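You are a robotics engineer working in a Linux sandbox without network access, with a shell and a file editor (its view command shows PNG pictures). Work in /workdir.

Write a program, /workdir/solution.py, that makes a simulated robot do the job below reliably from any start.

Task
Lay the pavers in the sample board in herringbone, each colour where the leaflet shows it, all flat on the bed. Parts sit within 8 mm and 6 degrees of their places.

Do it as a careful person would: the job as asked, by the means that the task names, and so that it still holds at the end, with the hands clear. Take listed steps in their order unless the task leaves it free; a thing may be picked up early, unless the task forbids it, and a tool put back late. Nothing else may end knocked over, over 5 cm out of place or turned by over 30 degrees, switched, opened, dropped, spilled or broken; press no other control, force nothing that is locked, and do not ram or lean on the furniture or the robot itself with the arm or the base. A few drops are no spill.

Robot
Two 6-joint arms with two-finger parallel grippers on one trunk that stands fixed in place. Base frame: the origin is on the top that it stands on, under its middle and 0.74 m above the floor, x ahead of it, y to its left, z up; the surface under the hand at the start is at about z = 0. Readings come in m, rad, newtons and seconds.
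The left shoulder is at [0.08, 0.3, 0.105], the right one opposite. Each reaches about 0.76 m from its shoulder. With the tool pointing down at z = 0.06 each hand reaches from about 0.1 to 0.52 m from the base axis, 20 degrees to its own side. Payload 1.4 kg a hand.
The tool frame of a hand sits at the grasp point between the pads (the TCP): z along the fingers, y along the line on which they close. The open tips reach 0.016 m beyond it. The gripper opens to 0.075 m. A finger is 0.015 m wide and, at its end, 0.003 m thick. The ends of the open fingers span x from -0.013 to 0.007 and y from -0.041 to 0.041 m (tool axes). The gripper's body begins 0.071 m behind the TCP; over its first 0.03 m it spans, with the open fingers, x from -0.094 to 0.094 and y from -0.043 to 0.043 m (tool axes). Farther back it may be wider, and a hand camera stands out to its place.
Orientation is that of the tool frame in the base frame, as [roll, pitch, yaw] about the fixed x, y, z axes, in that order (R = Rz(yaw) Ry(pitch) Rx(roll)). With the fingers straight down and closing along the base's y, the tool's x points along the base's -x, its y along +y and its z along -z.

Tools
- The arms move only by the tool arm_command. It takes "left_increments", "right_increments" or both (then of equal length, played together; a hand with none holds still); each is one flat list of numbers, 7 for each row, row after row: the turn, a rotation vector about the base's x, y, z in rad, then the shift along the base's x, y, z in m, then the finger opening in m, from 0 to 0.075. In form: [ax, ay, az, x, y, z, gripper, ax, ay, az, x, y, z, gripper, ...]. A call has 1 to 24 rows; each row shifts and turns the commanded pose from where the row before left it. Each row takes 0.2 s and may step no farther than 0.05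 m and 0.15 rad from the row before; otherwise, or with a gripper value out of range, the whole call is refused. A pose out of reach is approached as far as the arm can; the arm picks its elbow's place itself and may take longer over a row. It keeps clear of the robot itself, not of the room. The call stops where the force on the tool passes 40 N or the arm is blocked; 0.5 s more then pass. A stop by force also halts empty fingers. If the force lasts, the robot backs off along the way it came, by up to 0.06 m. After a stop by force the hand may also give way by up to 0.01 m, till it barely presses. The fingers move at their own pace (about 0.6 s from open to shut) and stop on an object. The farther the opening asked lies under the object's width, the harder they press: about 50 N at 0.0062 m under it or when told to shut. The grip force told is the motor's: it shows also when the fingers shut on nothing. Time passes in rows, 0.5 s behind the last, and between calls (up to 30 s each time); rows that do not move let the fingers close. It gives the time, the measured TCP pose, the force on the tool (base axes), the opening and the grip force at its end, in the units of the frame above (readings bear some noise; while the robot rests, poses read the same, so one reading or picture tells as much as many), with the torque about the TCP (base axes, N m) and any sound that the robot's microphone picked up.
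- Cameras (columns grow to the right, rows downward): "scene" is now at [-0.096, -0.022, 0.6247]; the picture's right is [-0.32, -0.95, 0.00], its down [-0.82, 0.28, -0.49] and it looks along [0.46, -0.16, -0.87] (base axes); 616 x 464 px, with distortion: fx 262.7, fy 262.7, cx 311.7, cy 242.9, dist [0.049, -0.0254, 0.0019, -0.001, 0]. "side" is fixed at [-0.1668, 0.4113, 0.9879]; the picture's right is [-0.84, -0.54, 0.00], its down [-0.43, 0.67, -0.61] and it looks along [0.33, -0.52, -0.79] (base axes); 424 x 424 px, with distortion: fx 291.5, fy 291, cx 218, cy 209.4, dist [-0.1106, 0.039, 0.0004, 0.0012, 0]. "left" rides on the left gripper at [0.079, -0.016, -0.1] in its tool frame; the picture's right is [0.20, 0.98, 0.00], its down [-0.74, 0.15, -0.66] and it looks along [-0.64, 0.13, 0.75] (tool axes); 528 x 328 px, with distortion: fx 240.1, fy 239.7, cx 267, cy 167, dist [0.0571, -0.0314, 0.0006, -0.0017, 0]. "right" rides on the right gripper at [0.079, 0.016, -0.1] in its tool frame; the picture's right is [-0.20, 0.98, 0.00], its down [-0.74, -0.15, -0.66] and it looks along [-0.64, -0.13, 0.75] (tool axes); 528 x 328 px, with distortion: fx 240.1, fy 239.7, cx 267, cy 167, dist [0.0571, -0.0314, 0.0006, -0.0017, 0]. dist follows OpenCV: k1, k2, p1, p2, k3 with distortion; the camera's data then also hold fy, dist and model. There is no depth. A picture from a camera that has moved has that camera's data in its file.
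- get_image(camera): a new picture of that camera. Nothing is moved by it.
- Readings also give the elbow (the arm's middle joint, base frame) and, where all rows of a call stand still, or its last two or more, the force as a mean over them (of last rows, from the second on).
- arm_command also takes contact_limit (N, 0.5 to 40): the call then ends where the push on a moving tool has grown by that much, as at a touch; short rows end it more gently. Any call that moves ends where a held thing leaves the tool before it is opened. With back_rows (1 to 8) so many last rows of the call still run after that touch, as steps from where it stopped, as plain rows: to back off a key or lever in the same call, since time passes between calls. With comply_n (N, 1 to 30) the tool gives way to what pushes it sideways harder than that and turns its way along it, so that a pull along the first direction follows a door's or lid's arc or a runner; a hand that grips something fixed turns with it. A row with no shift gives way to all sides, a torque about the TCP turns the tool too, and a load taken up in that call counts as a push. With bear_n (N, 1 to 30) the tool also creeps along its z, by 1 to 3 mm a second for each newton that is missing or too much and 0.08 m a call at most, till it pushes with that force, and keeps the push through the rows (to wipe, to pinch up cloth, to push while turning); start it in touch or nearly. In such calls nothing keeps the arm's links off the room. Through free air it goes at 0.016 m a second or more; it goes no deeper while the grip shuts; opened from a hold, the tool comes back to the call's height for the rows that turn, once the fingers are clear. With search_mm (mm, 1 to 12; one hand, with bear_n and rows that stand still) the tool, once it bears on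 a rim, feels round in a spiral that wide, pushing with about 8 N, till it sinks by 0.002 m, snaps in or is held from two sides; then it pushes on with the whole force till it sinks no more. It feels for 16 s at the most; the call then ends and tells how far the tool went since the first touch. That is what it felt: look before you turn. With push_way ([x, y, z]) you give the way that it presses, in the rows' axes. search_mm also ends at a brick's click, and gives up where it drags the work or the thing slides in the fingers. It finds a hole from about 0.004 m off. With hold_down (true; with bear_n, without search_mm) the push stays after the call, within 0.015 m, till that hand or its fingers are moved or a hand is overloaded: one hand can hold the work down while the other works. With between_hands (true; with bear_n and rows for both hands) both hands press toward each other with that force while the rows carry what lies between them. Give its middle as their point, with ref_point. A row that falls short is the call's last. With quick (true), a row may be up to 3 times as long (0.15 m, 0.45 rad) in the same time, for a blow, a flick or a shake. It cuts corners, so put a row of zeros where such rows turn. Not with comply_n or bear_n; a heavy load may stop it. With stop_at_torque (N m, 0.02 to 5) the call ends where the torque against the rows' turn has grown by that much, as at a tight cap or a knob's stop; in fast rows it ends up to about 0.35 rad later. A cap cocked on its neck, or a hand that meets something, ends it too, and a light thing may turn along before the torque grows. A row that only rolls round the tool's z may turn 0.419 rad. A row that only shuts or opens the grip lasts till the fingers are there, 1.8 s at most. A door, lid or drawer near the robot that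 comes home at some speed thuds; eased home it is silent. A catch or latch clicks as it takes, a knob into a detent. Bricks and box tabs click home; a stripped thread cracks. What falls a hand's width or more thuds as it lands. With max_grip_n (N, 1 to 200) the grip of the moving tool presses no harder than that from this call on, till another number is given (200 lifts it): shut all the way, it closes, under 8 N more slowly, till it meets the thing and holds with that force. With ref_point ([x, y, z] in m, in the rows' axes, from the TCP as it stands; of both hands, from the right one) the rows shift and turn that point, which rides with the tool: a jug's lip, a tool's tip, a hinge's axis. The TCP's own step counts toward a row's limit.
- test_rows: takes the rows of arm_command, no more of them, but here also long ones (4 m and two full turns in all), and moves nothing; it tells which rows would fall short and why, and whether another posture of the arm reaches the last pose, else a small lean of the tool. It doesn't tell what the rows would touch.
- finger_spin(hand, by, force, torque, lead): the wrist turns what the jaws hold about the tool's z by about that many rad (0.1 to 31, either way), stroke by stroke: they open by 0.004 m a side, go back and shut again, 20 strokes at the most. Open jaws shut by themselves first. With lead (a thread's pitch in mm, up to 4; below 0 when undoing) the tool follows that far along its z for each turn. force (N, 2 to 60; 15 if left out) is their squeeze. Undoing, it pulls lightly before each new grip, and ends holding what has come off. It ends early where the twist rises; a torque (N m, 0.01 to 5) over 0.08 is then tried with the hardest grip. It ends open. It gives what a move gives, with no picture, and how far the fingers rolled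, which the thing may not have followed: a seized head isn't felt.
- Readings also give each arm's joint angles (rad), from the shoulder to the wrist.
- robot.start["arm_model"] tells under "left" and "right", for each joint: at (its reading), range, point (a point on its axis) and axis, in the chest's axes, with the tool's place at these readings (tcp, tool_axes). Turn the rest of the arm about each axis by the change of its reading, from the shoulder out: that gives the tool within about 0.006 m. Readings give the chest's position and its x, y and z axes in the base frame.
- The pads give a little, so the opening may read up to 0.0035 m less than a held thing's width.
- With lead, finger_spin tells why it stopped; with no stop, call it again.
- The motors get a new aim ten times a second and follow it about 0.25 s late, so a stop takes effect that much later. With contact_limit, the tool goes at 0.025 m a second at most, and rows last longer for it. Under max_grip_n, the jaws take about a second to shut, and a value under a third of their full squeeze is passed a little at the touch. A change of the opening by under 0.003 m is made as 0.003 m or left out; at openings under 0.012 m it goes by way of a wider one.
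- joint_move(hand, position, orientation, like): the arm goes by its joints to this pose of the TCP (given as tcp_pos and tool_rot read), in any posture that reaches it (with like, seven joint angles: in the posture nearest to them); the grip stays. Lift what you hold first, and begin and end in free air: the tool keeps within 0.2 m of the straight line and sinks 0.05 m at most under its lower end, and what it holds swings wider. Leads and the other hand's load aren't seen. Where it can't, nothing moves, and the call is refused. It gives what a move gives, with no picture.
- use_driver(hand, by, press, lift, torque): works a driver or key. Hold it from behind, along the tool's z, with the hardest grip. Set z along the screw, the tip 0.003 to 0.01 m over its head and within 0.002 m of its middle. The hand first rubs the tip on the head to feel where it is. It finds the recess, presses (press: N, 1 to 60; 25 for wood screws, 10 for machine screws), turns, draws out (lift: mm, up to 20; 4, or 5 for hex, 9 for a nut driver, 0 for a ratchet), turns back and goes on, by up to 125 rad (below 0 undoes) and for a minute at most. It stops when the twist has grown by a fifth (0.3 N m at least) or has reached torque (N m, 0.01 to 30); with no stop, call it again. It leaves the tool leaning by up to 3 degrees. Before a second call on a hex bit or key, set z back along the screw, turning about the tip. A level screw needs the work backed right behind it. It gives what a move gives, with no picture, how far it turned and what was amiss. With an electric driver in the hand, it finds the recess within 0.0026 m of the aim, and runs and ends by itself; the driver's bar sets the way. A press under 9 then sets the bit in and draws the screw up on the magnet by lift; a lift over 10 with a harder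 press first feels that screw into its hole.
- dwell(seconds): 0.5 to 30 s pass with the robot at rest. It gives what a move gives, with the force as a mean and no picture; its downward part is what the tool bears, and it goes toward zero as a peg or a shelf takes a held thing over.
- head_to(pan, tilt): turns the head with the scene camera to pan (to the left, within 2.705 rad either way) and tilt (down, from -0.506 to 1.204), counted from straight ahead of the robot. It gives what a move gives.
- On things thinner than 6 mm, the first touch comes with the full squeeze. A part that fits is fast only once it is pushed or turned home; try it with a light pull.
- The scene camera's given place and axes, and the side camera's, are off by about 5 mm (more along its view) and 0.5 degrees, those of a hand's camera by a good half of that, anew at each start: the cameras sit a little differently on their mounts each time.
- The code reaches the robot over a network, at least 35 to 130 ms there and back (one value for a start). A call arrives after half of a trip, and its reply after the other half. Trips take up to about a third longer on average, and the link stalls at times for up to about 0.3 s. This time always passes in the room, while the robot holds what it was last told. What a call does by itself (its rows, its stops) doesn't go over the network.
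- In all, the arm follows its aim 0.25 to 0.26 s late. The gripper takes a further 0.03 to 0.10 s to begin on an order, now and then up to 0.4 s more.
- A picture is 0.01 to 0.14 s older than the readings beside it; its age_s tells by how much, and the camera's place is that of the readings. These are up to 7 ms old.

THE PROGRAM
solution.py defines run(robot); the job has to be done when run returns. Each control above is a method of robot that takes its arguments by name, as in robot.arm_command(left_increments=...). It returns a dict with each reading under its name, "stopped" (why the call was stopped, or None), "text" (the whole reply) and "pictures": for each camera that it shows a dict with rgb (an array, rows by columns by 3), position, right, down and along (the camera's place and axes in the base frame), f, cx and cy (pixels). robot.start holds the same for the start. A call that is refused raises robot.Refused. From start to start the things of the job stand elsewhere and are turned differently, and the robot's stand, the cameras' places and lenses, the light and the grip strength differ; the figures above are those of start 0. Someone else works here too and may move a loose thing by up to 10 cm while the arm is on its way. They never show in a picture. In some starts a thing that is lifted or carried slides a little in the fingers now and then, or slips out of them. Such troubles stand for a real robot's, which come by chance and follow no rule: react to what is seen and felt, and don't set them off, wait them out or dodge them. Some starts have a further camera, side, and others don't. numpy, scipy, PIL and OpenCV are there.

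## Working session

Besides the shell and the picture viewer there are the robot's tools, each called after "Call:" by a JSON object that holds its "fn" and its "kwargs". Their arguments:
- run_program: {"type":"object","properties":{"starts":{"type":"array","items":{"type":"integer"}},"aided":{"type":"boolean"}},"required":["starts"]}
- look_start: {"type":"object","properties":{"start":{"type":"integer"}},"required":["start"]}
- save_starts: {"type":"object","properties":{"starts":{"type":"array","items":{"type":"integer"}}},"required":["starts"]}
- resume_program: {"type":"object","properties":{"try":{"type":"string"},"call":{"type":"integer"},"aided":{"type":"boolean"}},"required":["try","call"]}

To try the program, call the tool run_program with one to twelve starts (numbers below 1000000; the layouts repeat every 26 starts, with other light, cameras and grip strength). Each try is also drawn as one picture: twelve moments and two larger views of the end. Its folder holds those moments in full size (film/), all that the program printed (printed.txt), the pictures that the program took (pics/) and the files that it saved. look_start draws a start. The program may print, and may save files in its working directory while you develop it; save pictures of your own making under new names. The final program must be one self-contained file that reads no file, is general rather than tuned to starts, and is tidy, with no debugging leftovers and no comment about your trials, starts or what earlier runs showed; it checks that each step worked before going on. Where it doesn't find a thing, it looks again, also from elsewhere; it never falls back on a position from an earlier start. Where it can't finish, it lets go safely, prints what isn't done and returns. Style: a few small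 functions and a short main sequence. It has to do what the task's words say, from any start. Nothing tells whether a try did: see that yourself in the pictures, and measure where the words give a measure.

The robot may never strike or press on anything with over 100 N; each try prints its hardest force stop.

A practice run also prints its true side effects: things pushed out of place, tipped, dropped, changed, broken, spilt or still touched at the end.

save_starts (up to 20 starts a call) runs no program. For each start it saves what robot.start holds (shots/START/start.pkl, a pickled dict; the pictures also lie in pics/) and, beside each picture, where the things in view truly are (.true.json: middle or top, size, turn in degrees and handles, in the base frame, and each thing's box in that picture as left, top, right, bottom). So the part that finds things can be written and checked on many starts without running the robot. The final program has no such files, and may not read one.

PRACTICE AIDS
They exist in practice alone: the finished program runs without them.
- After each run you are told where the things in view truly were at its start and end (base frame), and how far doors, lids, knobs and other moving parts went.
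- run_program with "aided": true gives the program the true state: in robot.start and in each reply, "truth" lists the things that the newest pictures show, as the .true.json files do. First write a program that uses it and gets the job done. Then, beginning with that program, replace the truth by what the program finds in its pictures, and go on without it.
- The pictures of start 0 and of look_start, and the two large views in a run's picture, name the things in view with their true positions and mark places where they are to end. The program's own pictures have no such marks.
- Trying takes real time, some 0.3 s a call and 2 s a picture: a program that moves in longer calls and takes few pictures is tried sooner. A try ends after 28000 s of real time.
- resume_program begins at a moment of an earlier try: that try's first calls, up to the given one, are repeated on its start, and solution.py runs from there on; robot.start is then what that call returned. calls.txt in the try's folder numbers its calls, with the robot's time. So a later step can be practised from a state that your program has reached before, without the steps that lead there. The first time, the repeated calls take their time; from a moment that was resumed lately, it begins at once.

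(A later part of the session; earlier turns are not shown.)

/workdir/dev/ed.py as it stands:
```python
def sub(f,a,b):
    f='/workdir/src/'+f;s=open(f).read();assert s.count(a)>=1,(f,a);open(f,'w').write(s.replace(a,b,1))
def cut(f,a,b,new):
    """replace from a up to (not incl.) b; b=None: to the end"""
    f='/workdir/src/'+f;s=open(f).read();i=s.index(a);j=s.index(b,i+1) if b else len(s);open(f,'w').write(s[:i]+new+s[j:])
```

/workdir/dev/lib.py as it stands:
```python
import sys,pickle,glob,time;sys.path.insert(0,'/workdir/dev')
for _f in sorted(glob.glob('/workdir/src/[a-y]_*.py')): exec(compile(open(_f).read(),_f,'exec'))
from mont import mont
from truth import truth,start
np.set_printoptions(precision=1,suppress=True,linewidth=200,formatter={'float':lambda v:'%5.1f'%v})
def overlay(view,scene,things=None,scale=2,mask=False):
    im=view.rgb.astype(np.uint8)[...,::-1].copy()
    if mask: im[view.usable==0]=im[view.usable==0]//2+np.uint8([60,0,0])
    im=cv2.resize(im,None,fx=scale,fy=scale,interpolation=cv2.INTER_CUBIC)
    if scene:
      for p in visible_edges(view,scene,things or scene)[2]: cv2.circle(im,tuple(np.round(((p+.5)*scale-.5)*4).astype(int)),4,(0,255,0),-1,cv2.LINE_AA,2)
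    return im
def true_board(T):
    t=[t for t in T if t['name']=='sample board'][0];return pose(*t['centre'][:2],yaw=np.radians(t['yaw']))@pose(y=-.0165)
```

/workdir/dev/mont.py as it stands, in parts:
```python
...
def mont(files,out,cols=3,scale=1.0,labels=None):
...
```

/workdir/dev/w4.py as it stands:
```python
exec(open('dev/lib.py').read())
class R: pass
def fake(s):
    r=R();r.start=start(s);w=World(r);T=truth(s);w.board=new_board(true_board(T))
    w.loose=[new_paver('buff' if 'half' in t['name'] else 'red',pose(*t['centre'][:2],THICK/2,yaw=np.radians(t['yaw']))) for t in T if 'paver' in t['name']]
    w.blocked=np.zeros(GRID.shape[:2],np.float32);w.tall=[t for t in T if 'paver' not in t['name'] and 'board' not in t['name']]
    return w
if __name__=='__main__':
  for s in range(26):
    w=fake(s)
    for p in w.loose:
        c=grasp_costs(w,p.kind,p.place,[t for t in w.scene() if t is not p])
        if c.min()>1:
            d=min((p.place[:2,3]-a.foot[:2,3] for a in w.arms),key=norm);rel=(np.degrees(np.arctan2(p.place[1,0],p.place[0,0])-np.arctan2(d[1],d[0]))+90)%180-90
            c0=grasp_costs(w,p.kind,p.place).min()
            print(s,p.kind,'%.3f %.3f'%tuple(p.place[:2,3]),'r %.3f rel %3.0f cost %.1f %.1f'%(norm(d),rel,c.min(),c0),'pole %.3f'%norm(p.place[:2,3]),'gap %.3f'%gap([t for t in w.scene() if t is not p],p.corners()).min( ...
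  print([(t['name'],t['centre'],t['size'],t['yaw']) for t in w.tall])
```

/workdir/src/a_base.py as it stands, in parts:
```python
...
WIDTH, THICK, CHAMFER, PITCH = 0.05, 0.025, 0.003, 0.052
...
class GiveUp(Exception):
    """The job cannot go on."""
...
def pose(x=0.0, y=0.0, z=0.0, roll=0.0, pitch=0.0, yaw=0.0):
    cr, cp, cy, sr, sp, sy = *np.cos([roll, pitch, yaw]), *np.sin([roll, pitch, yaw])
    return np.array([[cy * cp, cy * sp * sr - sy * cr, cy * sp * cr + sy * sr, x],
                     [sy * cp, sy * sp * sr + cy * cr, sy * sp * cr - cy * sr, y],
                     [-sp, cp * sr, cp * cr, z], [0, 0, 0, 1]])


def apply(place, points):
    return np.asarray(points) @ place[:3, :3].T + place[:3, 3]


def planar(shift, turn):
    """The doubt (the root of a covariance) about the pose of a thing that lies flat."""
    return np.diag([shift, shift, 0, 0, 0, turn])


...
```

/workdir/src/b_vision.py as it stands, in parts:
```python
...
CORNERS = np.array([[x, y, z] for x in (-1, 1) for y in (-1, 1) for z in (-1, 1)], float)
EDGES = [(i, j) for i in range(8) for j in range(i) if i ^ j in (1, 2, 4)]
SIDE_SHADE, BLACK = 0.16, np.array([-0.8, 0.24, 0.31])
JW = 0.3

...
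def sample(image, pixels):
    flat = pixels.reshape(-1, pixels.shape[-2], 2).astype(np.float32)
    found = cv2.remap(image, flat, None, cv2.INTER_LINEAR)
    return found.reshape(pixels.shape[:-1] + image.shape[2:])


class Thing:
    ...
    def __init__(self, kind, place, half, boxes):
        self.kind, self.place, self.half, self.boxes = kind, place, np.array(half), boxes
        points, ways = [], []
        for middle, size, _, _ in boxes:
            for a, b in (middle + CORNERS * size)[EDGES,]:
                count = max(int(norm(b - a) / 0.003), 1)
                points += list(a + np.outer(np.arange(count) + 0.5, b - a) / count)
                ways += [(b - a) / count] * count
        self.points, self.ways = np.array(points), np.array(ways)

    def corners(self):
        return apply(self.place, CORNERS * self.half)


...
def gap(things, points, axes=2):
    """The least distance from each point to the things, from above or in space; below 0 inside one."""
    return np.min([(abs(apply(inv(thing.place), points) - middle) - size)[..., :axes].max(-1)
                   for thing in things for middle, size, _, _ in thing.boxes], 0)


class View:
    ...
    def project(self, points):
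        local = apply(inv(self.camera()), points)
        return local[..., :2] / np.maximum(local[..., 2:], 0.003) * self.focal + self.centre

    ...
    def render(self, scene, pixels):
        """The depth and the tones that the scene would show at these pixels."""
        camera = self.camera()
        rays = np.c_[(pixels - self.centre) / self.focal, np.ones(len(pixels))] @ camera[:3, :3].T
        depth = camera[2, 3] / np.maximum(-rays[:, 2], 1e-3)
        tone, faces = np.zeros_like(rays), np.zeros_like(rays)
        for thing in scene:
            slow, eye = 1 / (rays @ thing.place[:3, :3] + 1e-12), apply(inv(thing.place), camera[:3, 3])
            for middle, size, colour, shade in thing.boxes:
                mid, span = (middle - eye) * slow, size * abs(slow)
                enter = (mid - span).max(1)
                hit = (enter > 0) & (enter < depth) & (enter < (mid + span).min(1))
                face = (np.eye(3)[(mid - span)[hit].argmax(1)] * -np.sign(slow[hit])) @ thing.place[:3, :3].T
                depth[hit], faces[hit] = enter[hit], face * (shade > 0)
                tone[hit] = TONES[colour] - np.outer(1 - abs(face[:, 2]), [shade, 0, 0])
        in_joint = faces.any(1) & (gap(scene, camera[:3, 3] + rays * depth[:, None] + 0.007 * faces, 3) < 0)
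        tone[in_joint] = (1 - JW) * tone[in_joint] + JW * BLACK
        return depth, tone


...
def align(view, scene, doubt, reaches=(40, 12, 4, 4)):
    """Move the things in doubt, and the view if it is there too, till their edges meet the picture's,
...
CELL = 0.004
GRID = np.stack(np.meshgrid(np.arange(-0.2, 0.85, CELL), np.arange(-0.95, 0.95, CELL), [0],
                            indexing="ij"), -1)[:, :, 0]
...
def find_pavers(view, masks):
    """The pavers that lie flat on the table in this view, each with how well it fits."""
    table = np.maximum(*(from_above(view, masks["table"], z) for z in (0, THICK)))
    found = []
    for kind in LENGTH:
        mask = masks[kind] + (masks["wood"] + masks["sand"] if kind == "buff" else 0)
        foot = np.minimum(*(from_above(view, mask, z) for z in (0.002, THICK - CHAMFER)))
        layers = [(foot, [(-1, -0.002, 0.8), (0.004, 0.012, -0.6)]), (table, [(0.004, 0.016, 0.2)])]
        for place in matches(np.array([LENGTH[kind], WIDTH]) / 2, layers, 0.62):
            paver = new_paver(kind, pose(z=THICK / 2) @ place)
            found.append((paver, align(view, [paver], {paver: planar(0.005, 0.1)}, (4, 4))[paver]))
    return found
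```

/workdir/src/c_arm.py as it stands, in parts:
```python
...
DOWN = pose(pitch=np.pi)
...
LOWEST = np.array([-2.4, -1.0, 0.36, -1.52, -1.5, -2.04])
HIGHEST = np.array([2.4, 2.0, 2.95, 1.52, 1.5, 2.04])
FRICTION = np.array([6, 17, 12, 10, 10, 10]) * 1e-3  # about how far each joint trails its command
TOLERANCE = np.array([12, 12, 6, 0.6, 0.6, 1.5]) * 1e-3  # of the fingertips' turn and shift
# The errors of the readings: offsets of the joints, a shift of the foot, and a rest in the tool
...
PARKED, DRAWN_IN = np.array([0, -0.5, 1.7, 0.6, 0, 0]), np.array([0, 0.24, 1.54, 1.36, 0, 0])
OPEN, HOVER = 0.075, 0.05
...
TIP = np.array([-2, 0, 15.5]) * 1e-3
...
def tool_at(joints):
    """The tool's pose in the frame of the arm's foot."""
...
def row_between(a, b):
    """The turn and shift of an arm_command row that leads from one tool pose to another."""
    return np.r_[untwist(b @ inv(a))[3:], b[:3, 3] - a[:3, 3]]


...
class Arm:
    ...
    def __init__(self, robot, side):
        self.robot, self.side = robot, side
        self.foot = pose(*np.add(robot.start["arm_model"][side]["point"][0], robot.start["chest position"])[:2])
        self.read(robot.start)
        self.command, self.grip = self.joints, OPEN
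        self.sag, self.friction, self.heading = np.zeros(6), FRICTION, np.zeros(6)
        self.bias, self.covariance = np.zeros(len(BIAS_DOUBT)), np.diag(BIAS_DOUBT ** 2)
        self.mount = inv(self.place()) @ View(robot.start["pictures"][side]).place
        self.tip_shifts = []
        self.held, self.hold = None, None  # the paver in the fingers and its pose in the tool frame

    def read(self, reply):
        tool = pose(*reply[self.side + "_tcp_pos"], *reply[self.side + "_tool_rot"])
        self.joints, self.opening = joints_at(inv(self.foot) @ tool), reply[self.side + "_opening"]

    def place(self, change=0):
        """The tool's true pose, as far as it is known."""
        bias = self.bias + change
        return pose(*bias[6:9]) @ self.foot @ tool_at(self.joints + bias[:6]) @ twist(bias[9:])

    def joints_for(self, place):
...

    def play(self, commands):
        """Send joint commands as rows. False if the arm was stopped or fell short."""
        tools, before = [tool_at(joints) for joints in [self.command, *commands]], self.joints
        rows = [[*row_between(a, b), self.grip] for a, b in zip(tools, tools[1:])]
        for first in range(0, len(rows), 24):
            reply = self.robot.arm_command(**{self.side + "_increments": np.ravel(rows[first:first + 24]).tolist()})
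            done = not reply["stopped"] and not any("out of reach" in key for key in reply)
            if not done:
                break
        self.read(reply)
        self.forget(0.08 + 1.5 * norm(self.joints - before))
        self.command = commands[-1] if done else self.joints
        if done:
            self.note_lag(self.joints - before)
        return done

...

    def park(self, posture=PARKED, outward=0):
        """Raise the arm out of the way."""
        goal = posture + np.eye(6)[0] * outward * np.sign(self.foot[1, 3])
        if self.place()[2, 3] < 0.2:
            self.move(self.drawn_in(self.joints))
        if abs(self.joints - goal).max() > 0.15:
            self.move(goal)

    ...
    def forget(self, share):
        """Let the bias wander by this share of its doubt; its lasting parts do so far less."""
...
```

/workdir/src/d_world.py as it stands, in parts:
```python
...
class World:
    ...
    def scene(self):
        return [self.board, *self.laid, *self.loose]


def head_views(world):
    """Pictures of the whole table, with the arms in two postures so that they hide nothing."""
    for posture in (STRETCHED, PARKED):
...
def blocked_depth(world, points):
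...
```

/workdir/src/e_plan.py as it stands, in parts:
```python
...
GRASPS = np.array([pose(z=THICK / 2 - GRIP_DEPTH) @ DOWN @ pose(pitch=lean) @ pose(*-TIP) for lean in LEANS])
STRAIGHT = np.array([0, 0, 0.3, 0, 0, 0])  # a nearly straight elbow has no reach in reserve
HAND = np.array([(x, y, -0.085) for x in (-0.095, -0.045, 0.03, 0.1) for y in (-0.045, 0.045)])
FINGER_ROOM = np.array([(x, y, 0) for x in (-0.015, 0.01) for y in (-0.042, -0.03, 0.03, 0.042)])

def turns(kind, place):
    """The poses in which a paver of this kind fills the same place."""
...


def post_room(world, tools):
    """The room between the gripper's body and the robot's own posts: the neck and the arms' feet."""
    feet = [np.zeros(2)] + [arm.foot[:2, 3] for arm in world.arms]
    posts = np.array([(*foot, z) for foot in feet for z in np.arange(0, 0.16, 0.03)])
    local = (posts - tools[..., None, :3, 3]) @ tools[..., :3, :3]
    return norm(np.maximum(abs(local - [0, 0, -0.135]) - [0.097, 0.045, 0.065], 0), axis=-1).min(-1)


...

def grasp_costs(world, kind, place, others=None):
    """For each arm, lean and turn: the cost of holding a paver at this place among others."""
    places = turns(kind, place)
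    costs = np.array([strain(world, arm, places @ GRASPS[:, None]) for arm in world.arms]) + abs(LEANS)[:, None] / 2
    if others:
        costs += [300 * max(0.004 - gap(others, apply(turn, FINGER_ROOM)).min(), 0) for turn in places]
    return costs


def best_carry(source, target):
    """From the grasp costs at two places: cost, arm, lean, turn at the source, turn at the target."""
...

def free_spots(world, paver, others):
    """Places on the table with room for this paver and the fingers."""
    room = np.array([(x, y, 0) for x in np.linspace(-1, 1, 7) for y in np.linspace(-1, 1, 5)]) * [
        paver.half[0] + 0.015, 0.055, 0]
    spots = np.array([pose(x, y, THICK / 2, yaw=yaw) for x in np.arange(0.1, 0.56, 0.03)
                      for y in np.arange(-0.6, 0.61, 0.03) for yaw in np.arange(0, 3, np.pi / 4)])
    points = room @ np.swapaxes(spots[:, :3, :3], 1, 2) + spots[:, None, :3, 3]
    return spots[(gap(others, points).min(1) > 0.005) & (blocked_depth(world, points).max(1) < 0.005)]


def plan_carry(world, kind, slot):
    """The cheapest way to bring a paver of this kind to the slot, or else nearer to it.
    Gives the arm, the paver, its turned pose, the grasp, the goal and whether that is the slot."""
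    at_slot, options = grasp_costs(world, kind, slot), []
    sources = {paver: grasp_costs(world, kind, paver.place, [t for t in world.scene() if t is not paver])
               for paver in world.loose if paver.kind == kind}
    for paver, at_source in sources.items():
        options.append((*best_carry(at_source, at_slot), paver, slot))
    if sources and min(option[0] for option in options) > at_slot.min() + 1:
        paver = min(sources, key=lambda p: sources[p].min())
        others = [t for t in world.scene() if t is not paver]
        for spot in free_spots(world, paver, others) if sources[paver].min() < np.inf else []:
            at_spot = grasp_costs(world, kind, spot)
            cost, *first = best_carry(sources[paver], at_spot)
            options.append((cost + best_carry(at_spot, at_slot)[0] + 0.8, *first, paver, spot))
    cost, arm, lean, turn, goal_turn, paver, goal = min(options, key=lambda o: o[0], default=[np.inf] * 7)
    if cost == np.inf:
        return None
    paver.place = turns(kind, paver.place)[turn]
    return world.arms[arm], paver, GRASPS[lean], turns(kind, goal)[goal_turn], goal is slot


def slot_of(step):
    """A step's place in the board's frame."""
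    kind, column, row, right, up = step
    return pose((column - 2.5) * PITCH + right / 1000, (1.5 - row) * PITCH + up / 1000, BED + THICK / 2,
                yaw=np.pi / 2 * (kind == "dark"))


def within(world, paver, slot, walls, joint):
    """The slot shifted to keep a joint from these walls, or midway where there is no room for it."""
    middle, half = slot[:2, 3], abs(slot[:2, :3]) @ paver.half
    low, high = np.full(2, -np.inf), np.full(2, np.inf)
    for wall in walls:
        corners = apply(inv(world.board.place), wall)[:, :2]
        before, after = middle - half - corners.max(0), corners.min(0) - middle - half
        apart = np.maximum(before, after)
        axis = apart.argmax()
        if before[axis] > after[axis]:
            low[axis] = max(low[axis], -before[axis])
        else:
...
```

View /tmp/a.png

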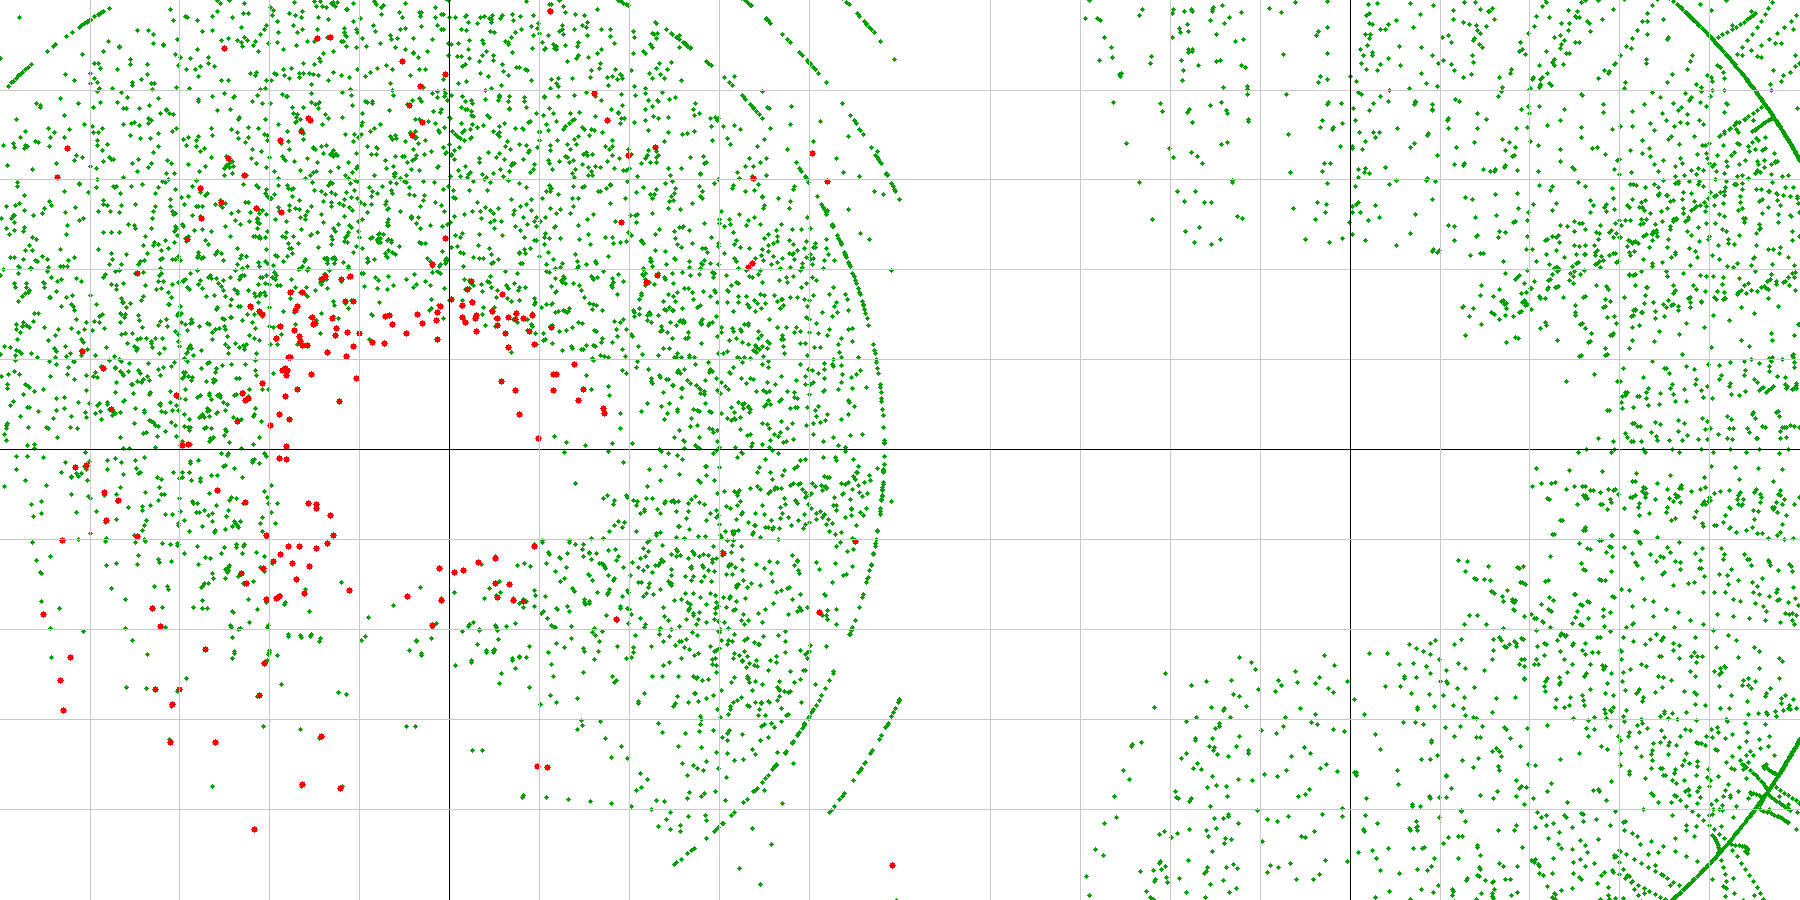

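```bash
cd /workdir && cat > dev/w6.py <<'E'
__name__='x'
exec(open('dev/w4.py').read())
w=fake(19);a=w.arms[1];rows=pickle.load(open('/tmp/keep.pkl','rb'))
im=np.full((900,1800,3),255,np.uint8)
for j,why,i,_ in sorted(rows,key=lambda r:bool(r[1])):
    if not why and i<15: continue
    T=a.foot@tool_at(j);col=((0,0,255) if 'body' in why else (255,0,0)) if why else (0,160,0)
    tip=apply(T,TIP);cv2.circle(im,(int(250-tip[1]*1300),int(500-tip[0]*1300)),3 if why else 1,col,-1)
    if why: cv2.line(im,(int(250-tip[1]*1300),int(500-tip[0]*1300)),(int(250-(tip[1]+T[1,0]*.015)*1300),int(500-(tip[0]+T[0,0]*.015)*1300)),col)
    z=(T@[0,0,-.08,1])[2];p=apply(inv(T),[*a.foot[:2,3],min(z,.1)])
    if norm(tip[:2])>.14: cv2.circle(im,(int(1350+p[0]*1800),int(450-p[1]*1800)),3 if why else 2,col,-1)
for g in np.arange(-.2,.21,.05): cv2.line(im,(int(1350+g*1800),0),(int(1350+g*1800),900),(200,200,200) if abs(g)>.01 else (0,0,0));cv2.line(im,(900,int(450+g*1800)),(1800,int(450+g*1800)),(200,200,200) if abs(g)>.01 else (0,0,0))
for c in((0,0),(.06,-.3)):
    for r in(.05,.1,.15,.2): cv2.circle(im,(int(250-c[1]*1300),int(500-c[0]*1300)),int(r*1300),(150,150,150))
cv2.imwrite('/tmp/a.png',im)
E
python dev/w6.py
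```

```text
(no output)
```

View /tmp/a.png

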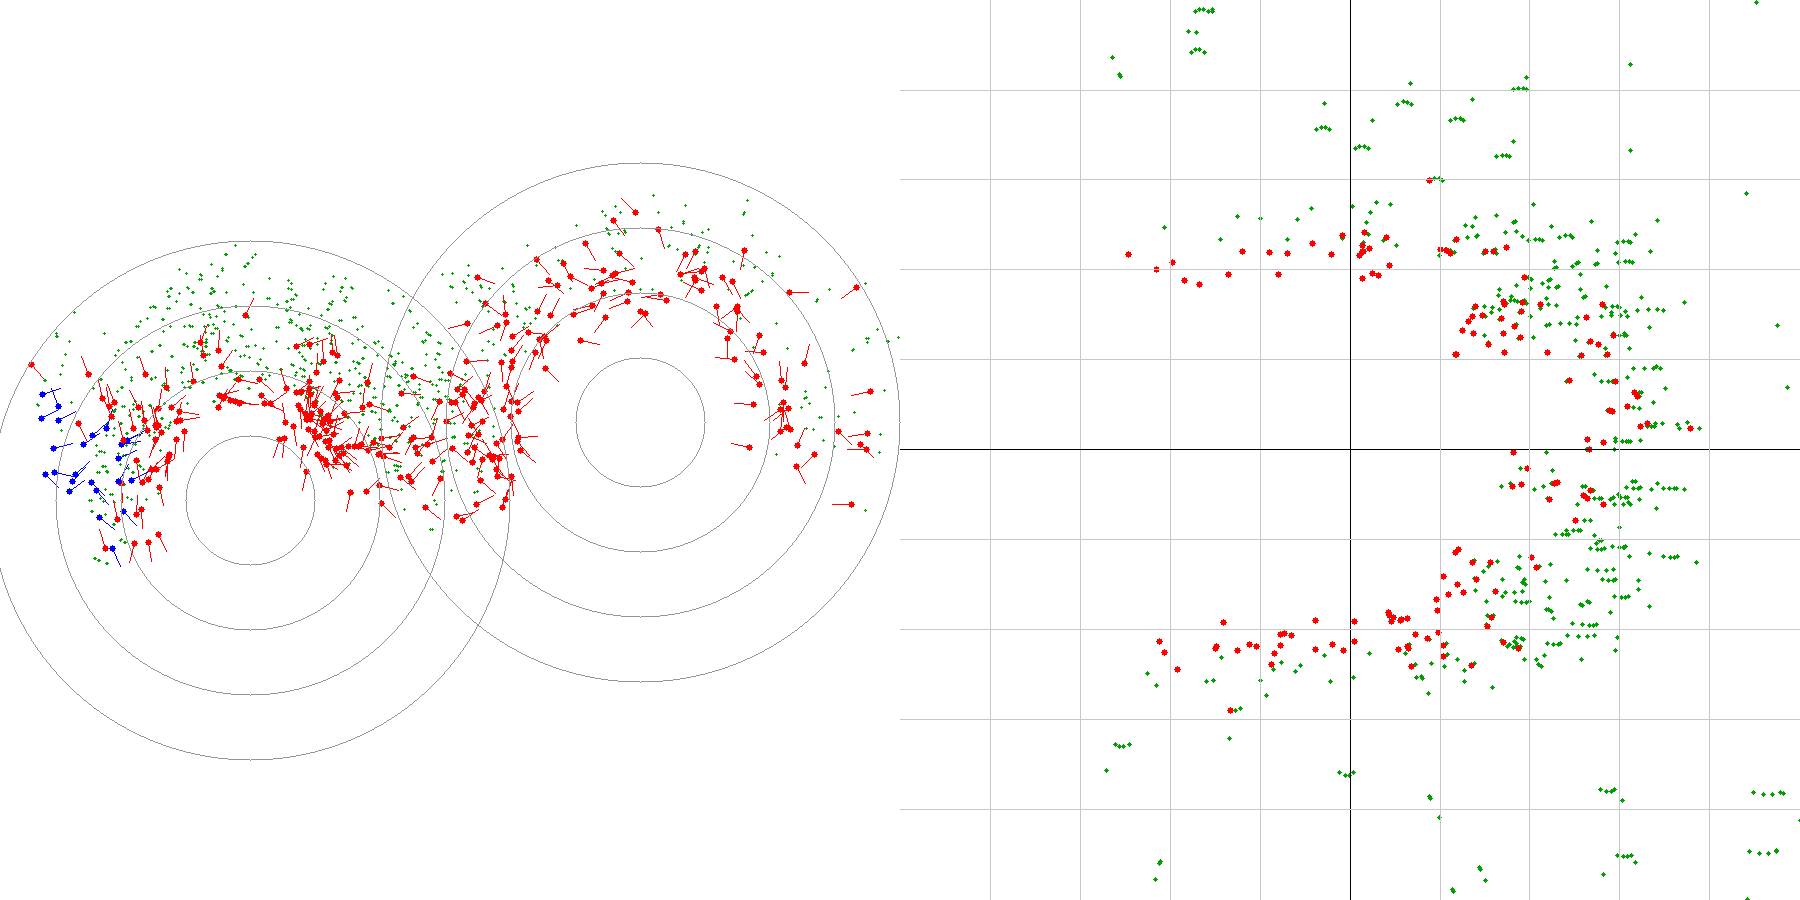

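```bash
cd /workdir && cat > /tmp/e.py <<'E'
exec(open('dev/ed.py').read())
# ---- vision
sub('b_vision.py','SIDE_SHADE, BLACK = 0.16, np.array([-0.8, 0.24, 0.31])\nJW = 0.3','SIDE_SHADE, JOINT_SHADE = 0.16, np.array([-0.24, 0.07, 0.09])')
sub('b_vision.py','(1 - JW) * tone[in_joint] + JW * BLACK','0.7 * tone[in_joint] + JOINT_SHADE')
sub('b_vision.py','''            found.append((paver, align(view, [paver], {paver: planar(0.005, 0.1)}, (4, 4))[paver]))
''','''            if sample(view.usable, view.project(paver.corners())).all():
                found.append((paver, align(view, [paver], {paver: planar(0.005, 0.1)}, (4, 4))[paver]))
''')
sub('b_vision.py','''        self.points, self.ways = np.array(points), np.array(ways)
''','''        self.points, self.ways = np.array(points), np.array(ways)
        self.doubt = planar(0, 0)
''')
# ---- arm
sub('c_arm.py','FRICTION = np.array([6, 17, 12, 10, 10, 10]) * 1e-3  # about how far each joint trails its command\nTOLERANCE = np.array([12, 12, 6, 0.6, 0.6, 1.5]) * 1e-3  # of the fingertips\' turn and shift',
 'FRICTION = np.array([6, 14, 12, 10, 10, 10]) * 1e-3  # about how far each joint trails its command\nTOLERANCE = np.array([18, 18, 6, 0.6, 0.6, 1.5]) * 1e-3  # of the turn and shift in a short move')
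cut('c_arm.py','    def play(self','    def park(','''    def rows(self, commands):
        tools = [tool_at(joints) for joints in [self.command, *commands]]
        rows = [[*row_between(a, b), self.grip] for a, b in zip(tools, tools[1:])]
        return [{self.side + "_increments": np.ravel(rows[k:k + 24]).tolist()} for k in range(0, len(rows), 24)]

    def play(self, commands):
        """Send joint commands as rows. False if the arm was stopped or fell short."""
        before = self.joints
        for rows in self.rows(commands):
            reply = self.robot.arm_command(**rows)
            done = not reply["stopped"] and not any("out of reach" in key for key in reply)
            if not done:
                break
        self.read(reply)
        self.forget(0.08 + 1.5 * norm(self.joints - before))
        self.command = commands[-1] if done else self.joints
        if done:
            self.note_lag(self.joints - before)
        return done

    def friction(self):
        """The shoulder's friction grows with its load."""
        return self.roughness * FRICTION * [1, 1 + 1.2 * np.sin(max(self.joints[1], 0)), 1, 1, 1, 1]

    def note_lag(self, step):
        """Learn each joint's sag and friction from how far it trails its command after this step."""
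        lag, moved = self.command - self.joints - self.sag, abs(step) > 0.005
        way = np.where(moved, np.sign(step), np.sign(lag) * (abs(lag) > self.friction()))
        turned = (way * self.heading < 0) & (norm(step) < 0.4)
        self.roughness = np.clip(self.roughness * (1 + 0.3 * turned * (way * lag / self.friction() - 1)), 0.6, 1.8)
        self.sag += abs(way) * lag - way * self.friction()
        self.heading = np.where(moved, way, self.heading)

    def move(self, goal, pace=0.035):
        """Go to these joint angles at so many m a row, leading each joint by its sag and friction."""
        way = np.sign(goal - self.joints) * (abs(goal - self.joints) > 1e-4)
        lead = np.where(way == 0, self.command - self.joints, self.sag + way * self.friction())
        tools = [tool_at(joints) for joints in np.linspace(self.joints, goal, 9)]
        rows = np.array([row_between(a, b) for a, b in zip(tools, tools[1:])])
        count = 8 * max(norm(rows[:, :3], axis=1).max() / 4, norm(rows[:, 3:], axis=1).max()) / pace
        commands = np.linspace(self.joints, goal, int(count) + 2) + lead
        return self.play(np.clip([*commands, commands[-1]], LOWEST, HIGHEST))

    def best_step(self, goal):
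        """A step to these joint angles that leaves out joints which would add more scatter than they mend."""
        point = self.hold @ pose(z=-THICK / 2) if self.held else pose(*TIP)
        effect = np.array([row_between(self.place() @ point, self.place(step) @ point) / TOLERANCE
                           for step in np.eye(6, len(self.bias)) * 1e-4]).T / 1e-4
        wanted, options = effect @ (goal - self.joints), []
        for used in product((0, 1), repeat=6):
            step = np.linalg.lstsq(effect * used, wanted, rcond=1e-6)[0] * used
            scatter = np.where(step * self.heading < 0, 0.35 * self.friction(), 0.001) * used
            options.append((norm(effect @ step - wanted) ** 2 + norm(effect * scatter) ** 2, step))
        return min(options, key=lambda option: option[0])[1]

    def go(self, place, pace=0.01):
        """A short move. Where the shoulder or the elbow turns back, a small step first takes up their slack."""
        goal = self.joints_for(place)
        if (goal < LOWEST + 0.02).any() or (goal > HIGHEST - 0.02).any():
            return False
        step = self.best_step(goal)
        if (step * self.heading < 0)[1:3].any() and abs(step[1:3]).max() > 0.04:
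            if not self.move(self.joints + step * 0.025 / abs(step[1:3]).max(), pace):
                return False
            step = self.best_step(goal)
        return self.move(self.joints + step, pace)

    def drawn_in(self, joints):
        """The posture near this one in which the arm swings round clear of everything."""
        inward = -np.sign(self.foot[1, 3])
        return np.r_[inward * min(inward * joints[0], 0.85), DRAWN_IN[1:5], joints[5]]

    def travel(self, place):
        """A long move, from above one place to above another."""
        goal = self.joints_for(pose(z=HOVER) @ place)
        for joints in (self.drawn_in(self.joints), self.drawn_in(goal), goal):
            if not self.move(joints) and not self.move(joints):
                return False
        return True

    def can_reach(self, place):
        """Ask the robot whether its own body leaves room to travel there, and some more to steer."""
        above = self.joints_for(pose(z=HOVER) @ place)
        around = [self.joints_for(pose(x, y, -0.003) @ place) for x, y in 0.005 * CORNERS[::2, :2]]
        path = [self.drawn_in(self.joints), *np.linspace(self.drawn_in(self.joints), self.drawn_in(above), 7)[1:],
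                *np.linspace(self.drawn_in(above), above, 8)[1:], *np.clip(around, LOWEST, HIGHEST)]
        return not any("fall short" in key for key in self.robot.test_rows(**self.rows(path)[0]))

''')
sub('c_arm.py','self.sag, self.friction, self.heading = np.zeros(6), FRICTION, np.zeros(6)','self.sag, self.roughness, self.heading = np.zeros(6), np.ones(6), np.zeros(6)')
# ---- planning
cut('e_plan.py','def post_room','def grasp_costs','''def carried(places, points):
    """Points that ride with each of these poses."""
    return points @ np.swapaxes(places[..., :3, :3], -1, -2) + places[..., None, :3, 3]


def post_room(world, tools):
    """The room between the gripper's body and the robot's own posts: the neck and the arms' feet."""
    heights = np.arange(0, 0.16, 0.03)
    posts = np.array([(-0.15 * z, 0, z, 0.02) for z in heights]
                     + [(*arm.foot[:2, 3], z, 0.04) for arm in world.arms for z in heights])
    local = (posts[:, :3] - tools[..., None, :3, 3]) @ tools[..., :3, :3]
    return (norm(np.maximum(abs(local - [0, 0, -0.135]) - [0.097, 0.045, 0.065], 0), axis=-1) - posts[:, 3]).min(-1)


def strain(world, arm, tools):
    """A cost for tool poses, near joint limits, tall things and setbacks; infinite out of reach."""
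    joints = np.array([arm.joints_for(pose(z=rise) @ tools) for rise in (0, HOVER)])
    margin = np.minimum(joints - LOWEST - STRAIGHT, HIGHEST - joints).min((0, -1))
    hand, room = carried(tools, HAND), post_room(world, tools)
    cost = 3 * np.maximum(0.25 - margin, 0) + 15 * blocked_depth(world, hand).max(-1) + 20 * np.maximum(0.06 - room, 0)
    for setback in world.setbacks:
        cost += 2 * np.maximum(1 - norm(hand - apply(setback, HAND), axis=-1).max(-1) / 0.04, 0)
    return np.where((margin > 0.08) & (room > 0.012) & (hand[..., 2].min(-1) > 0.04), cost, np.inf)


''')
sub('e_plan.py','points = room @ np.swapaxes(spots[:, :3, :3], 1, 2) + spots[:, None, :3, 3]','points = carried(spots, room)')
cut('e_plan.py','def plan_carry','def slot_of','''def plan_carry(world, kind, slot):
    """The cheapest way to bring a paver of this kind to the slot, or else to where the other hand takes it.
    Gives the arm, the paver, the grasp, the goal and whether that is the slot; or None."""
    at_slot = grasp_costs(world, kind, slot)
    sources = {paver: grasp_costs(world, kind, paver.place, world.others(paver))
               for paver in world.loose if paver.kind == kind}
    easiest = min(sources, key=lambda paver: sources[paver].min())
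    options = [(*best_carry(at_source, at_slot), paver, slot) for paver, at_source in sources.items()]
    if sources[easiest].min() > HARD_GRASP:
        return None
    if min(option[0] for option in options) > at_slot.min() + 1:
        for spot in free_spots(world, easiest, world.others(easiest)):
            at_spot = grasp_costs(world, kind, spot)
            cost, *first = best_carry(sources[easiest], at_spot)
            options.append((cost + best_carry(at_spot, at_slot)[0] + 0.8, *first, easiest, spot))
    cost, arm, lean, turn, goal_turn, paver, goal = min(options, key=lambda option: option[0])
    if cost == np.inf:
        raise GiveUp(f"no hand can bring a {kind} paver to its place")
    paver.place = turns(kind, paver.place)[turn]
    return world.arms[arm], paver, GRASPS[lean], turns(kind, goal)[goal_turn], goal is slot


def hooks(paver, face):
    """Tool poses, with their openings, behind the paver's rear face, in that face's frame."""
    rear = abs(face[:3, 0]) @ paver.half
    for tilt, roll in product(HOOK_TILTS, np.arange(4) * np.pi / 2):
        yield (pose(-rear - 0.01 - 0.012 * np.tan(max(tilt, 0)), 0, 0.008 - THICK / 2, pitch=tilt) @ DOWN
               @ pose(yaw=roll) @ pose(*-TIP)), 0.03 * round(np.cos(roll) ** 2)


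def push_cost(world, paver, face, length):
    """The cost of what is in the paver's way, and of gripping it where it ends."""
    way = np.array([paver.place @ face @ pose(x=x) @ inv(face) for x in np.arange(length, 0, -0.01)])
    swept, others = carried(way, CORNERS[::2] * paver.half), world.others(paver)
    if gap([world.board], swept).min() < 0.005:
        return np.inf
    distance = min(norm(way[0, :2, 3] - arm.foot[:2, 3]) for arm in world.arms)
    at_end = min(grasp_costs(world, paver.kind, way[0], others).min(), 20 * max(distance - 0.3, 0.2))
    return at_end + 4 * length + 40 * blocked_depth(world, swept).max() + (gap(others, swept).min() < 0)


def plan_push(world, kind):
    """The cheapest way to slide a paver of this kind to where it is easier to grip.
    Gives the arm, the paver, the hook and the stroke in the paver's frame, and the opening."""
    options = []
    for paver, yaw in product([paver for paver in world.loose if paver.kind == kind], np.arange(4) * np.pi / 2):
        face = pose(yaw=yaw)
        tools, openings = zip(*hooks(paver, face))
        for length in STROKES:
            cost = push_cost(world, paver, face, length)
            starts, ends = (paver.place @ face @ pose(x=x) @ np.array(tools) for x in (0, length + 0.015))
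            room = 300 * np.maximum(0.004 - gap(world.others(paver), carried(starts, HOOK_ROOM)).min(1), 0)
            for arm in world.arms:
                costs = cost + room + strain(world, arm, starts) + strain(world, arm, ends) + abs(starts[:, 2, 2] + 1)
                best = costs.argmin()
                options.append((costs[best], arm, paver, face @ tools[best],
                                face[:3, 0] * (length + 0.015), openings[best]))
    cost, *plan = min(options, key=lambda option: option[0])
    if cost == np.inf:
        raise GiveUp(f"no {kind} paver is within reach")
    return plan


''')
sub('e_plan.py','FINGER_ROOM =','''HARD_GRASP = 2.5  # above this cost, a paver is first slid elsewhere
HOOK_TILTS, STROKES = (-0.3, 0, 0.2, 0.35, 0.5, 0.6, 0.7, 0.8), (0.03, 0.05, 0.07, 0.09, 0.11, 0.14)
HOOK_ROOM = np.array([(x, y, 0.015) for x in (-0.01, 0.008) for y in (-0.008, 0.008)])
FINGER_ROOM =''')
sub('d_world.py','''        return [self.board, *self.laid, *self.loose]
''','''        return [self.board, *self.laid, *self.loose]

    def others(self, paver):
        return [thing for thing in self.scene() if thing is not paver]
''')
E
python /tmp/e.py; cat > dev/w7.py <<'E'
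__name__='x'
exec(open('dev/w4.py').read())
def tall(w):
    m=np.zeros(GRID.shape[:2],bool)
    for t in w.tall:
        P=pose(*t['centre'][:2],yaw=np.radians(t['yaw']));m|=(abs(apply(inv(P),GRID))[...,:2]<np.array(t['size'][:2])/2).all(-1)
    w.blocked=np.float32(ndimage.distance_transform_edt(m)*CELL);return m
ims=[]
for s in range(26):
    w=fake(s);m=tall(w);im=np.full((330,620,3),255,np.uint8);px=lambda p:np.int32(np.c_[310-p[:,1]*330,290-p[:,0]*330])
    im[tuple(px(GRID[m]).T[::-1].clip(0,[[329],[619]]))]=0
    def draw(t,c):
        for mid,size,_,_ in t.boxes[:1] if t.kind!='board' else t.boxes: cv2.polylines(im,[cv2.convexHull(px(apply(t.place,mid+CORNERS*size)))],True,c)
    for t in w.scene(): draw(t,(0,0,0))
    allp=list(w.loose);dist=lambda p:min(norm(p.place[:2,3]-a.foot[:2,3]) for a in w.arms)
    for p in sorted(allp,key=dist):
        out=[];k=p.kind;real=w.others
        for it in range(4):
            c=grasp_costs(w,p.kind,p.place,w.others(p)).min()
            if c<=HARD_GRASP: break
            full=w.loose;w.others=lambda q:[w.board]+[t for t in full if t is not q];w.loose=[p]
            try: arm,_,hook,stroke,op=plan_push(w,k)
            except GiveUp: out.append('FAIL');draw(p,(0,0,255));break
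            finally: w.loose=full;del w.others
            T=p.place@hook;out.append('%s tilt %.0f op %.0f len %.0f'%(arm.side,np.degrees(np.arccos(-T[2,2])),op*1e3,norm(stroke)*1e3-15))
            a=p.place[:3,3].copy();p.place=p.place@pose(*stroke*(1-.015/norm(stroke)));draw(p,(0,160,0));cv2.line(im,*map(tuple,px(np.array([a,p.place[:3,3]])).tolist()),(255,0,0))
        if out: print(s,k,out,'%.1f'%c)
        if out: w.loose.remove(p)
    ims.append(im)
mont(ims[:15],'/tmp/a.png',3,1);mont(ims[15:],'/tmp/b.png',3,1)
E
time python dev/w7.py
```

```text
0 red ['left tilt 46 op 0 len 90'] 0.1
0 red ['right tilt 46 op 0 len 90'] 0.2
0 buff ['right tilt 46 op 0 len 70'] 0.3
0 buff ['FAIL'] inf
1 red ['right tilt 40 op 0 len 70'] 0.3
1 buff ['FAIL'] inf
2 red ['left tilt 29 op 0 len 50'] 0.1
2 red ['right tilt 46 op 0 len 70'] 0.2
2 red ['right tilt 46 op 0 len 90'] 0.2
2 red ['right tilt 46 op 0 len 110', 'right tilt 29 op 0 len 110'] 0.8
3 red ['right tilt 29 op 0 len 50'] 0.1
3 red ['left tilt 40 op 0 len 70'] 0.1
4 red ['right tilt 34 op 0 len 30'] 0.1
4 red ['right tilt 29 op 0 len 30'] 0.1
4 buff ['left tilt 46 op 0 len 110'] 0.1
5 buff ['left tilt 34 op 0 len 30'] 0.3
5 red ['left tilt 46 op 0 len 90'] 0.5
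5 buff ['FAIL'] inf
6 red ['left tilt 29 op 0 len 30'] 0.2
7 red ['left tilt 46 op 0 len 90'] 0.1
8 red ['right tilt 34 op 0 len 90'] 0.3
8 red ['left tilt 46 op 0 len 90'] 0.1
9 red ['left tilt 34 op 0 len 140'] 0.2
9 red ['right tilt 34 op 0 len 90'] 0.8
10 red ['right tilt 20 op 0 len 110'] 0.0
10 red ['left tilt 40 op 0 len 50'] 0.1
10 buff ['left tilt 34 op 0 len 50'] 0.2
10 buff ['right tilt 29 op 0 len 70'] 0.1
10 red ['left tilt 46 op 0 len 70', 'left tilt 46 op 0 len 30'] 0.7
11 red ['left tilt 34 op 0 len 30'] 0.1
11 red ['right tilt 40 op 0 len 90'] 0.1
11 red ['FAIL'] inf
12 red ['right tilt 29 op 0 len 30'] 0.1
12 red ['FAIL'] inf
13 red ['left tilt 40 op 0 len 70'] 0.1
13 red ['left tilt 34 op 0 len 90'] 0.7
13 red ['FAIL'] inf
14 red ['right tilt 34 op 0 len 50'] 0.1
14 buff ['left tilt 34 op 0 len 90'] 0.5
15 buff ['right tilt 20 op 0 len 30'] 0.1
16 buff ['left tilt 46 op 0 len 90'] 0.3
17 red ['left tilt 20 op 0 len 110'] 0.1
18 red ['left tilt 29 op 0 len 30'] 0.1
18 buff ['right tilt 29 op 0 len 70'] 0.1
19 red ['left tilt 29 op 0 len 50'] 0.1
19 red ['left tilt 46 op 0 len 90'] 0.1
20 red ['left tilt 46 op 0 len 90'] 1.3
20 red ['FAIL'] inf
20 red ['left tilt 46 op 0 len 140'] 0.2
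21 buff ['left tilt 34 op 0 len 30'] 0.3
22 red ['left tilt 34 op 0 len 50'] 0.1
22 red ['right tilt 46 op 0 len 90'] 0.1
23 red ['right tilt 40 op 0 len 140'] 0.5
24 buff ['right tilt 46 op 0 len 140'] 1.1
25 buff ['left tilt 46 op 0 len 30'] 0.2
25 buff ['right tilt 46 op 0 len 110'] 0.1
25 red ['right tilt 46 op 0 len 140', 'right tilt 20 op 0 len 110'] 0.0
real	0m10.863s
user	0m9.850s
sys	0m0.299s
```

```bash
cd /workdir && cat > /tmp/e.py <<'E'
exec(open('dev/ed.py').read())
sub('e_plan.py','STRAIGHT = np.array([0, 0, 0.3, 0, 0, 0])  # a nearly straight elbow has no reach in reserve\n','')
cut('e_plan.py','    margin = np.minimum(joints - LOWEST','def grasp_costs','''    margin = np.minimum(joints - LOWEST, HIGHEST - joints).min((0, -1))
    hand, room = carried(tools, HAND), post_room(world, tools)
    cost = (3 * np.maximum(0.25 - margin, 0) + 25 * np.maximum(0.9 - joints[..., 2].min(0), 0) ** 2
            + 15 * blocked_depth(world, hand).max(-1) + 20 * np.maximum(0.06 - room, 0))
    for setback in world.setbacks:
        cost += 2 * np.maximum(1 - norm(hand - apply(setback, HAND), axis=-1).max(-1) / 0.04, 0)
    return np.where((margin > 0.08) & (room > 0.012) & (hand[..., 2].min(-1) > 0.033), cost, np.inf)


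''')
cut('e_plan.py','    for tilt, roll in product(HOOK','def push_cost','''    for tilt, skew, roll in product(HOOK_TILTS, (-0.6, -0.3, 0, 0.3, 0.6), np.arange(4) * np.pi / 2):
        tips = pose(-rear - 0.01 - 0.01 * np.tan(max(tilt, 0)), 0, 0.008 - THICK / 2, pitch=tilt, yaw=skew)
        yield tips @ DOWN @ pose(yaw=roll + skew) @ pose(*-TIP), 0.03 * round(np.cos(roll) ** 2), tilt ** 2 + abs(skew)


''')
sub('e_plan.py','tools, openings = zip(*hooks(paver, face))','tools, openings, slants = zip(*hooks(paver, face))')
sub('e_plan.py','+ abs(starts[:, 2, 2] + 1)','+ slants')
sub('e_plan.py','0.7, 0.8), (0.03','0.7, 0.8, 0.9), (0.03')
sub('e_plan.py','with their openings,','with their openings and costs,')
sub('e_plan.py','HARD_GRASP = 2.5','HARD_GRASP = 2.0')
E
python /tmp/e.py; time python dev/w7.py
```

```text
0 red ['left tilt 40 op 0 len 90'] 0.1
0 red ['right tilt 46 op 0 len 90'] 0.1
0 buff ['right tilt 40 op 0 len 70'] 0.3
0 buff ['right tilt 52 op 0 len 140'] 0.2
1 red ['right tilt 40 op 0 len 70'] 0.2
1 buff ['right tilt 52 op 0 len 140', 'right tilt 29 op 30 len 30'] 0.1
2 red ['left tilt 29 op 0 len 30'] 0.2
2 red ['right tilt 46 op 0 len 70'] 0.2
2 red ['right tilt 46 op 0 len 90'] 0.2
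2 red ['right tilt 52 op 0 len 110', 'right tilt 29 op 0 len 110'] 0.8
3 red ['right tilt 29 op 0 len 50'] 0.1
3 red ['left tilt 34 op 0 len 70'] 0.1
4 buff ['left tilt 34 op 0 len 90'] 0.2
5 buff ['left tilt 34 op 0 len 30'] 0.3
5 red ['right tilt 52 op 0 len 140'] 0.1
5 buff ['right tilt 52 op 0 len 30', 'right tilt 52 op 0 len 140'] 0.3
6 red ['left tilt 29 op 0 len 30'] 0.2
7 red ['left tilt 40 op 0 len 90'] 0.1
8 red ['right tilt 29 op 0 len 90'] 0.3
8 red ['left tilt 46 op 0 len 90'] 0.1
9 red ['left tilt 34 op 0 len 140'] 0.2
9 red ['right tilt 34 op 0 len 90'] 0.8
10 red ['right tilt 20 op 0 len 110'] 0.0
10 red ['left tilt 34 op 0 len 50'] 0.1
10 buff ['left tilt 34 op 0 len 50'] 0.2
10 buff ['right tilt 29 op 0 len 50'] 0.2
10 red ['left tilt 52 op 0 len 110'] 0.7
11 red ['right tilt 34 op 0 len 70'] 0.2
11 red ['right tilt 40 op 0 len 140'] 0.1
12 red ['left tilt 52 op 0 len 90', 'left tilt 40 op 0 len 140'] 0.1
13 red ['left tilt 34 op 30 len 50'] 0.2
13 red ['left tilt 34 op 0 len 90'] 0.7
13 red ['left tilt 52 op 0 len 140', 'left tilt 29 op 30 len 50', 'left tilt 29 op 30 len 30'] 0.6
14 red ['right tilt 29 op 0 len 50'] 0.1
14 buff ['left tilt 29 op 0 len 90'] 0.5
15 buff ['right tilt 20 op 0 len 30'] 0.1
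16 buff ['left tilt 40 op 0 len 90'] 0.2
17 red ['left tilt 20 op 0 len 110'] 0.1
18 buff ['right tilt 29 op 0 len 70'] 0.1
19 red ['left tilt 29 op 0 len 50'] 0.1
19 red ['left tilt 46 op 0 len 90'] 0.1
20 red ['left tilt 46 op 0 len 90'] 1.2
20 red ['left tilt 52 op 0 len 140'] 1.1
20 red ['left tilt 46 op 0 len 140'] 0.2
21 buff ['left tilt 34 op 0 len 50'] 0.2
22 red ['left tilt 34 op 0 len 50'] 0.1
22 red ['right tilt 40 op 0 len 110'] 0.2
23 red ['right tilt 40 op 0 len 140'] 0.5
24 buff ['right tilt 52 op 0 len 140'] 1.0
25 buff ['right tilt 46 op 0 len 90'] 0.2
25 red ['right tilt 46 op 0 len 140', 'right tilt 20 op 0 len 110'] 0.0
real	0m15.292s
user	0m14.689s
sys	0m0.231s
```

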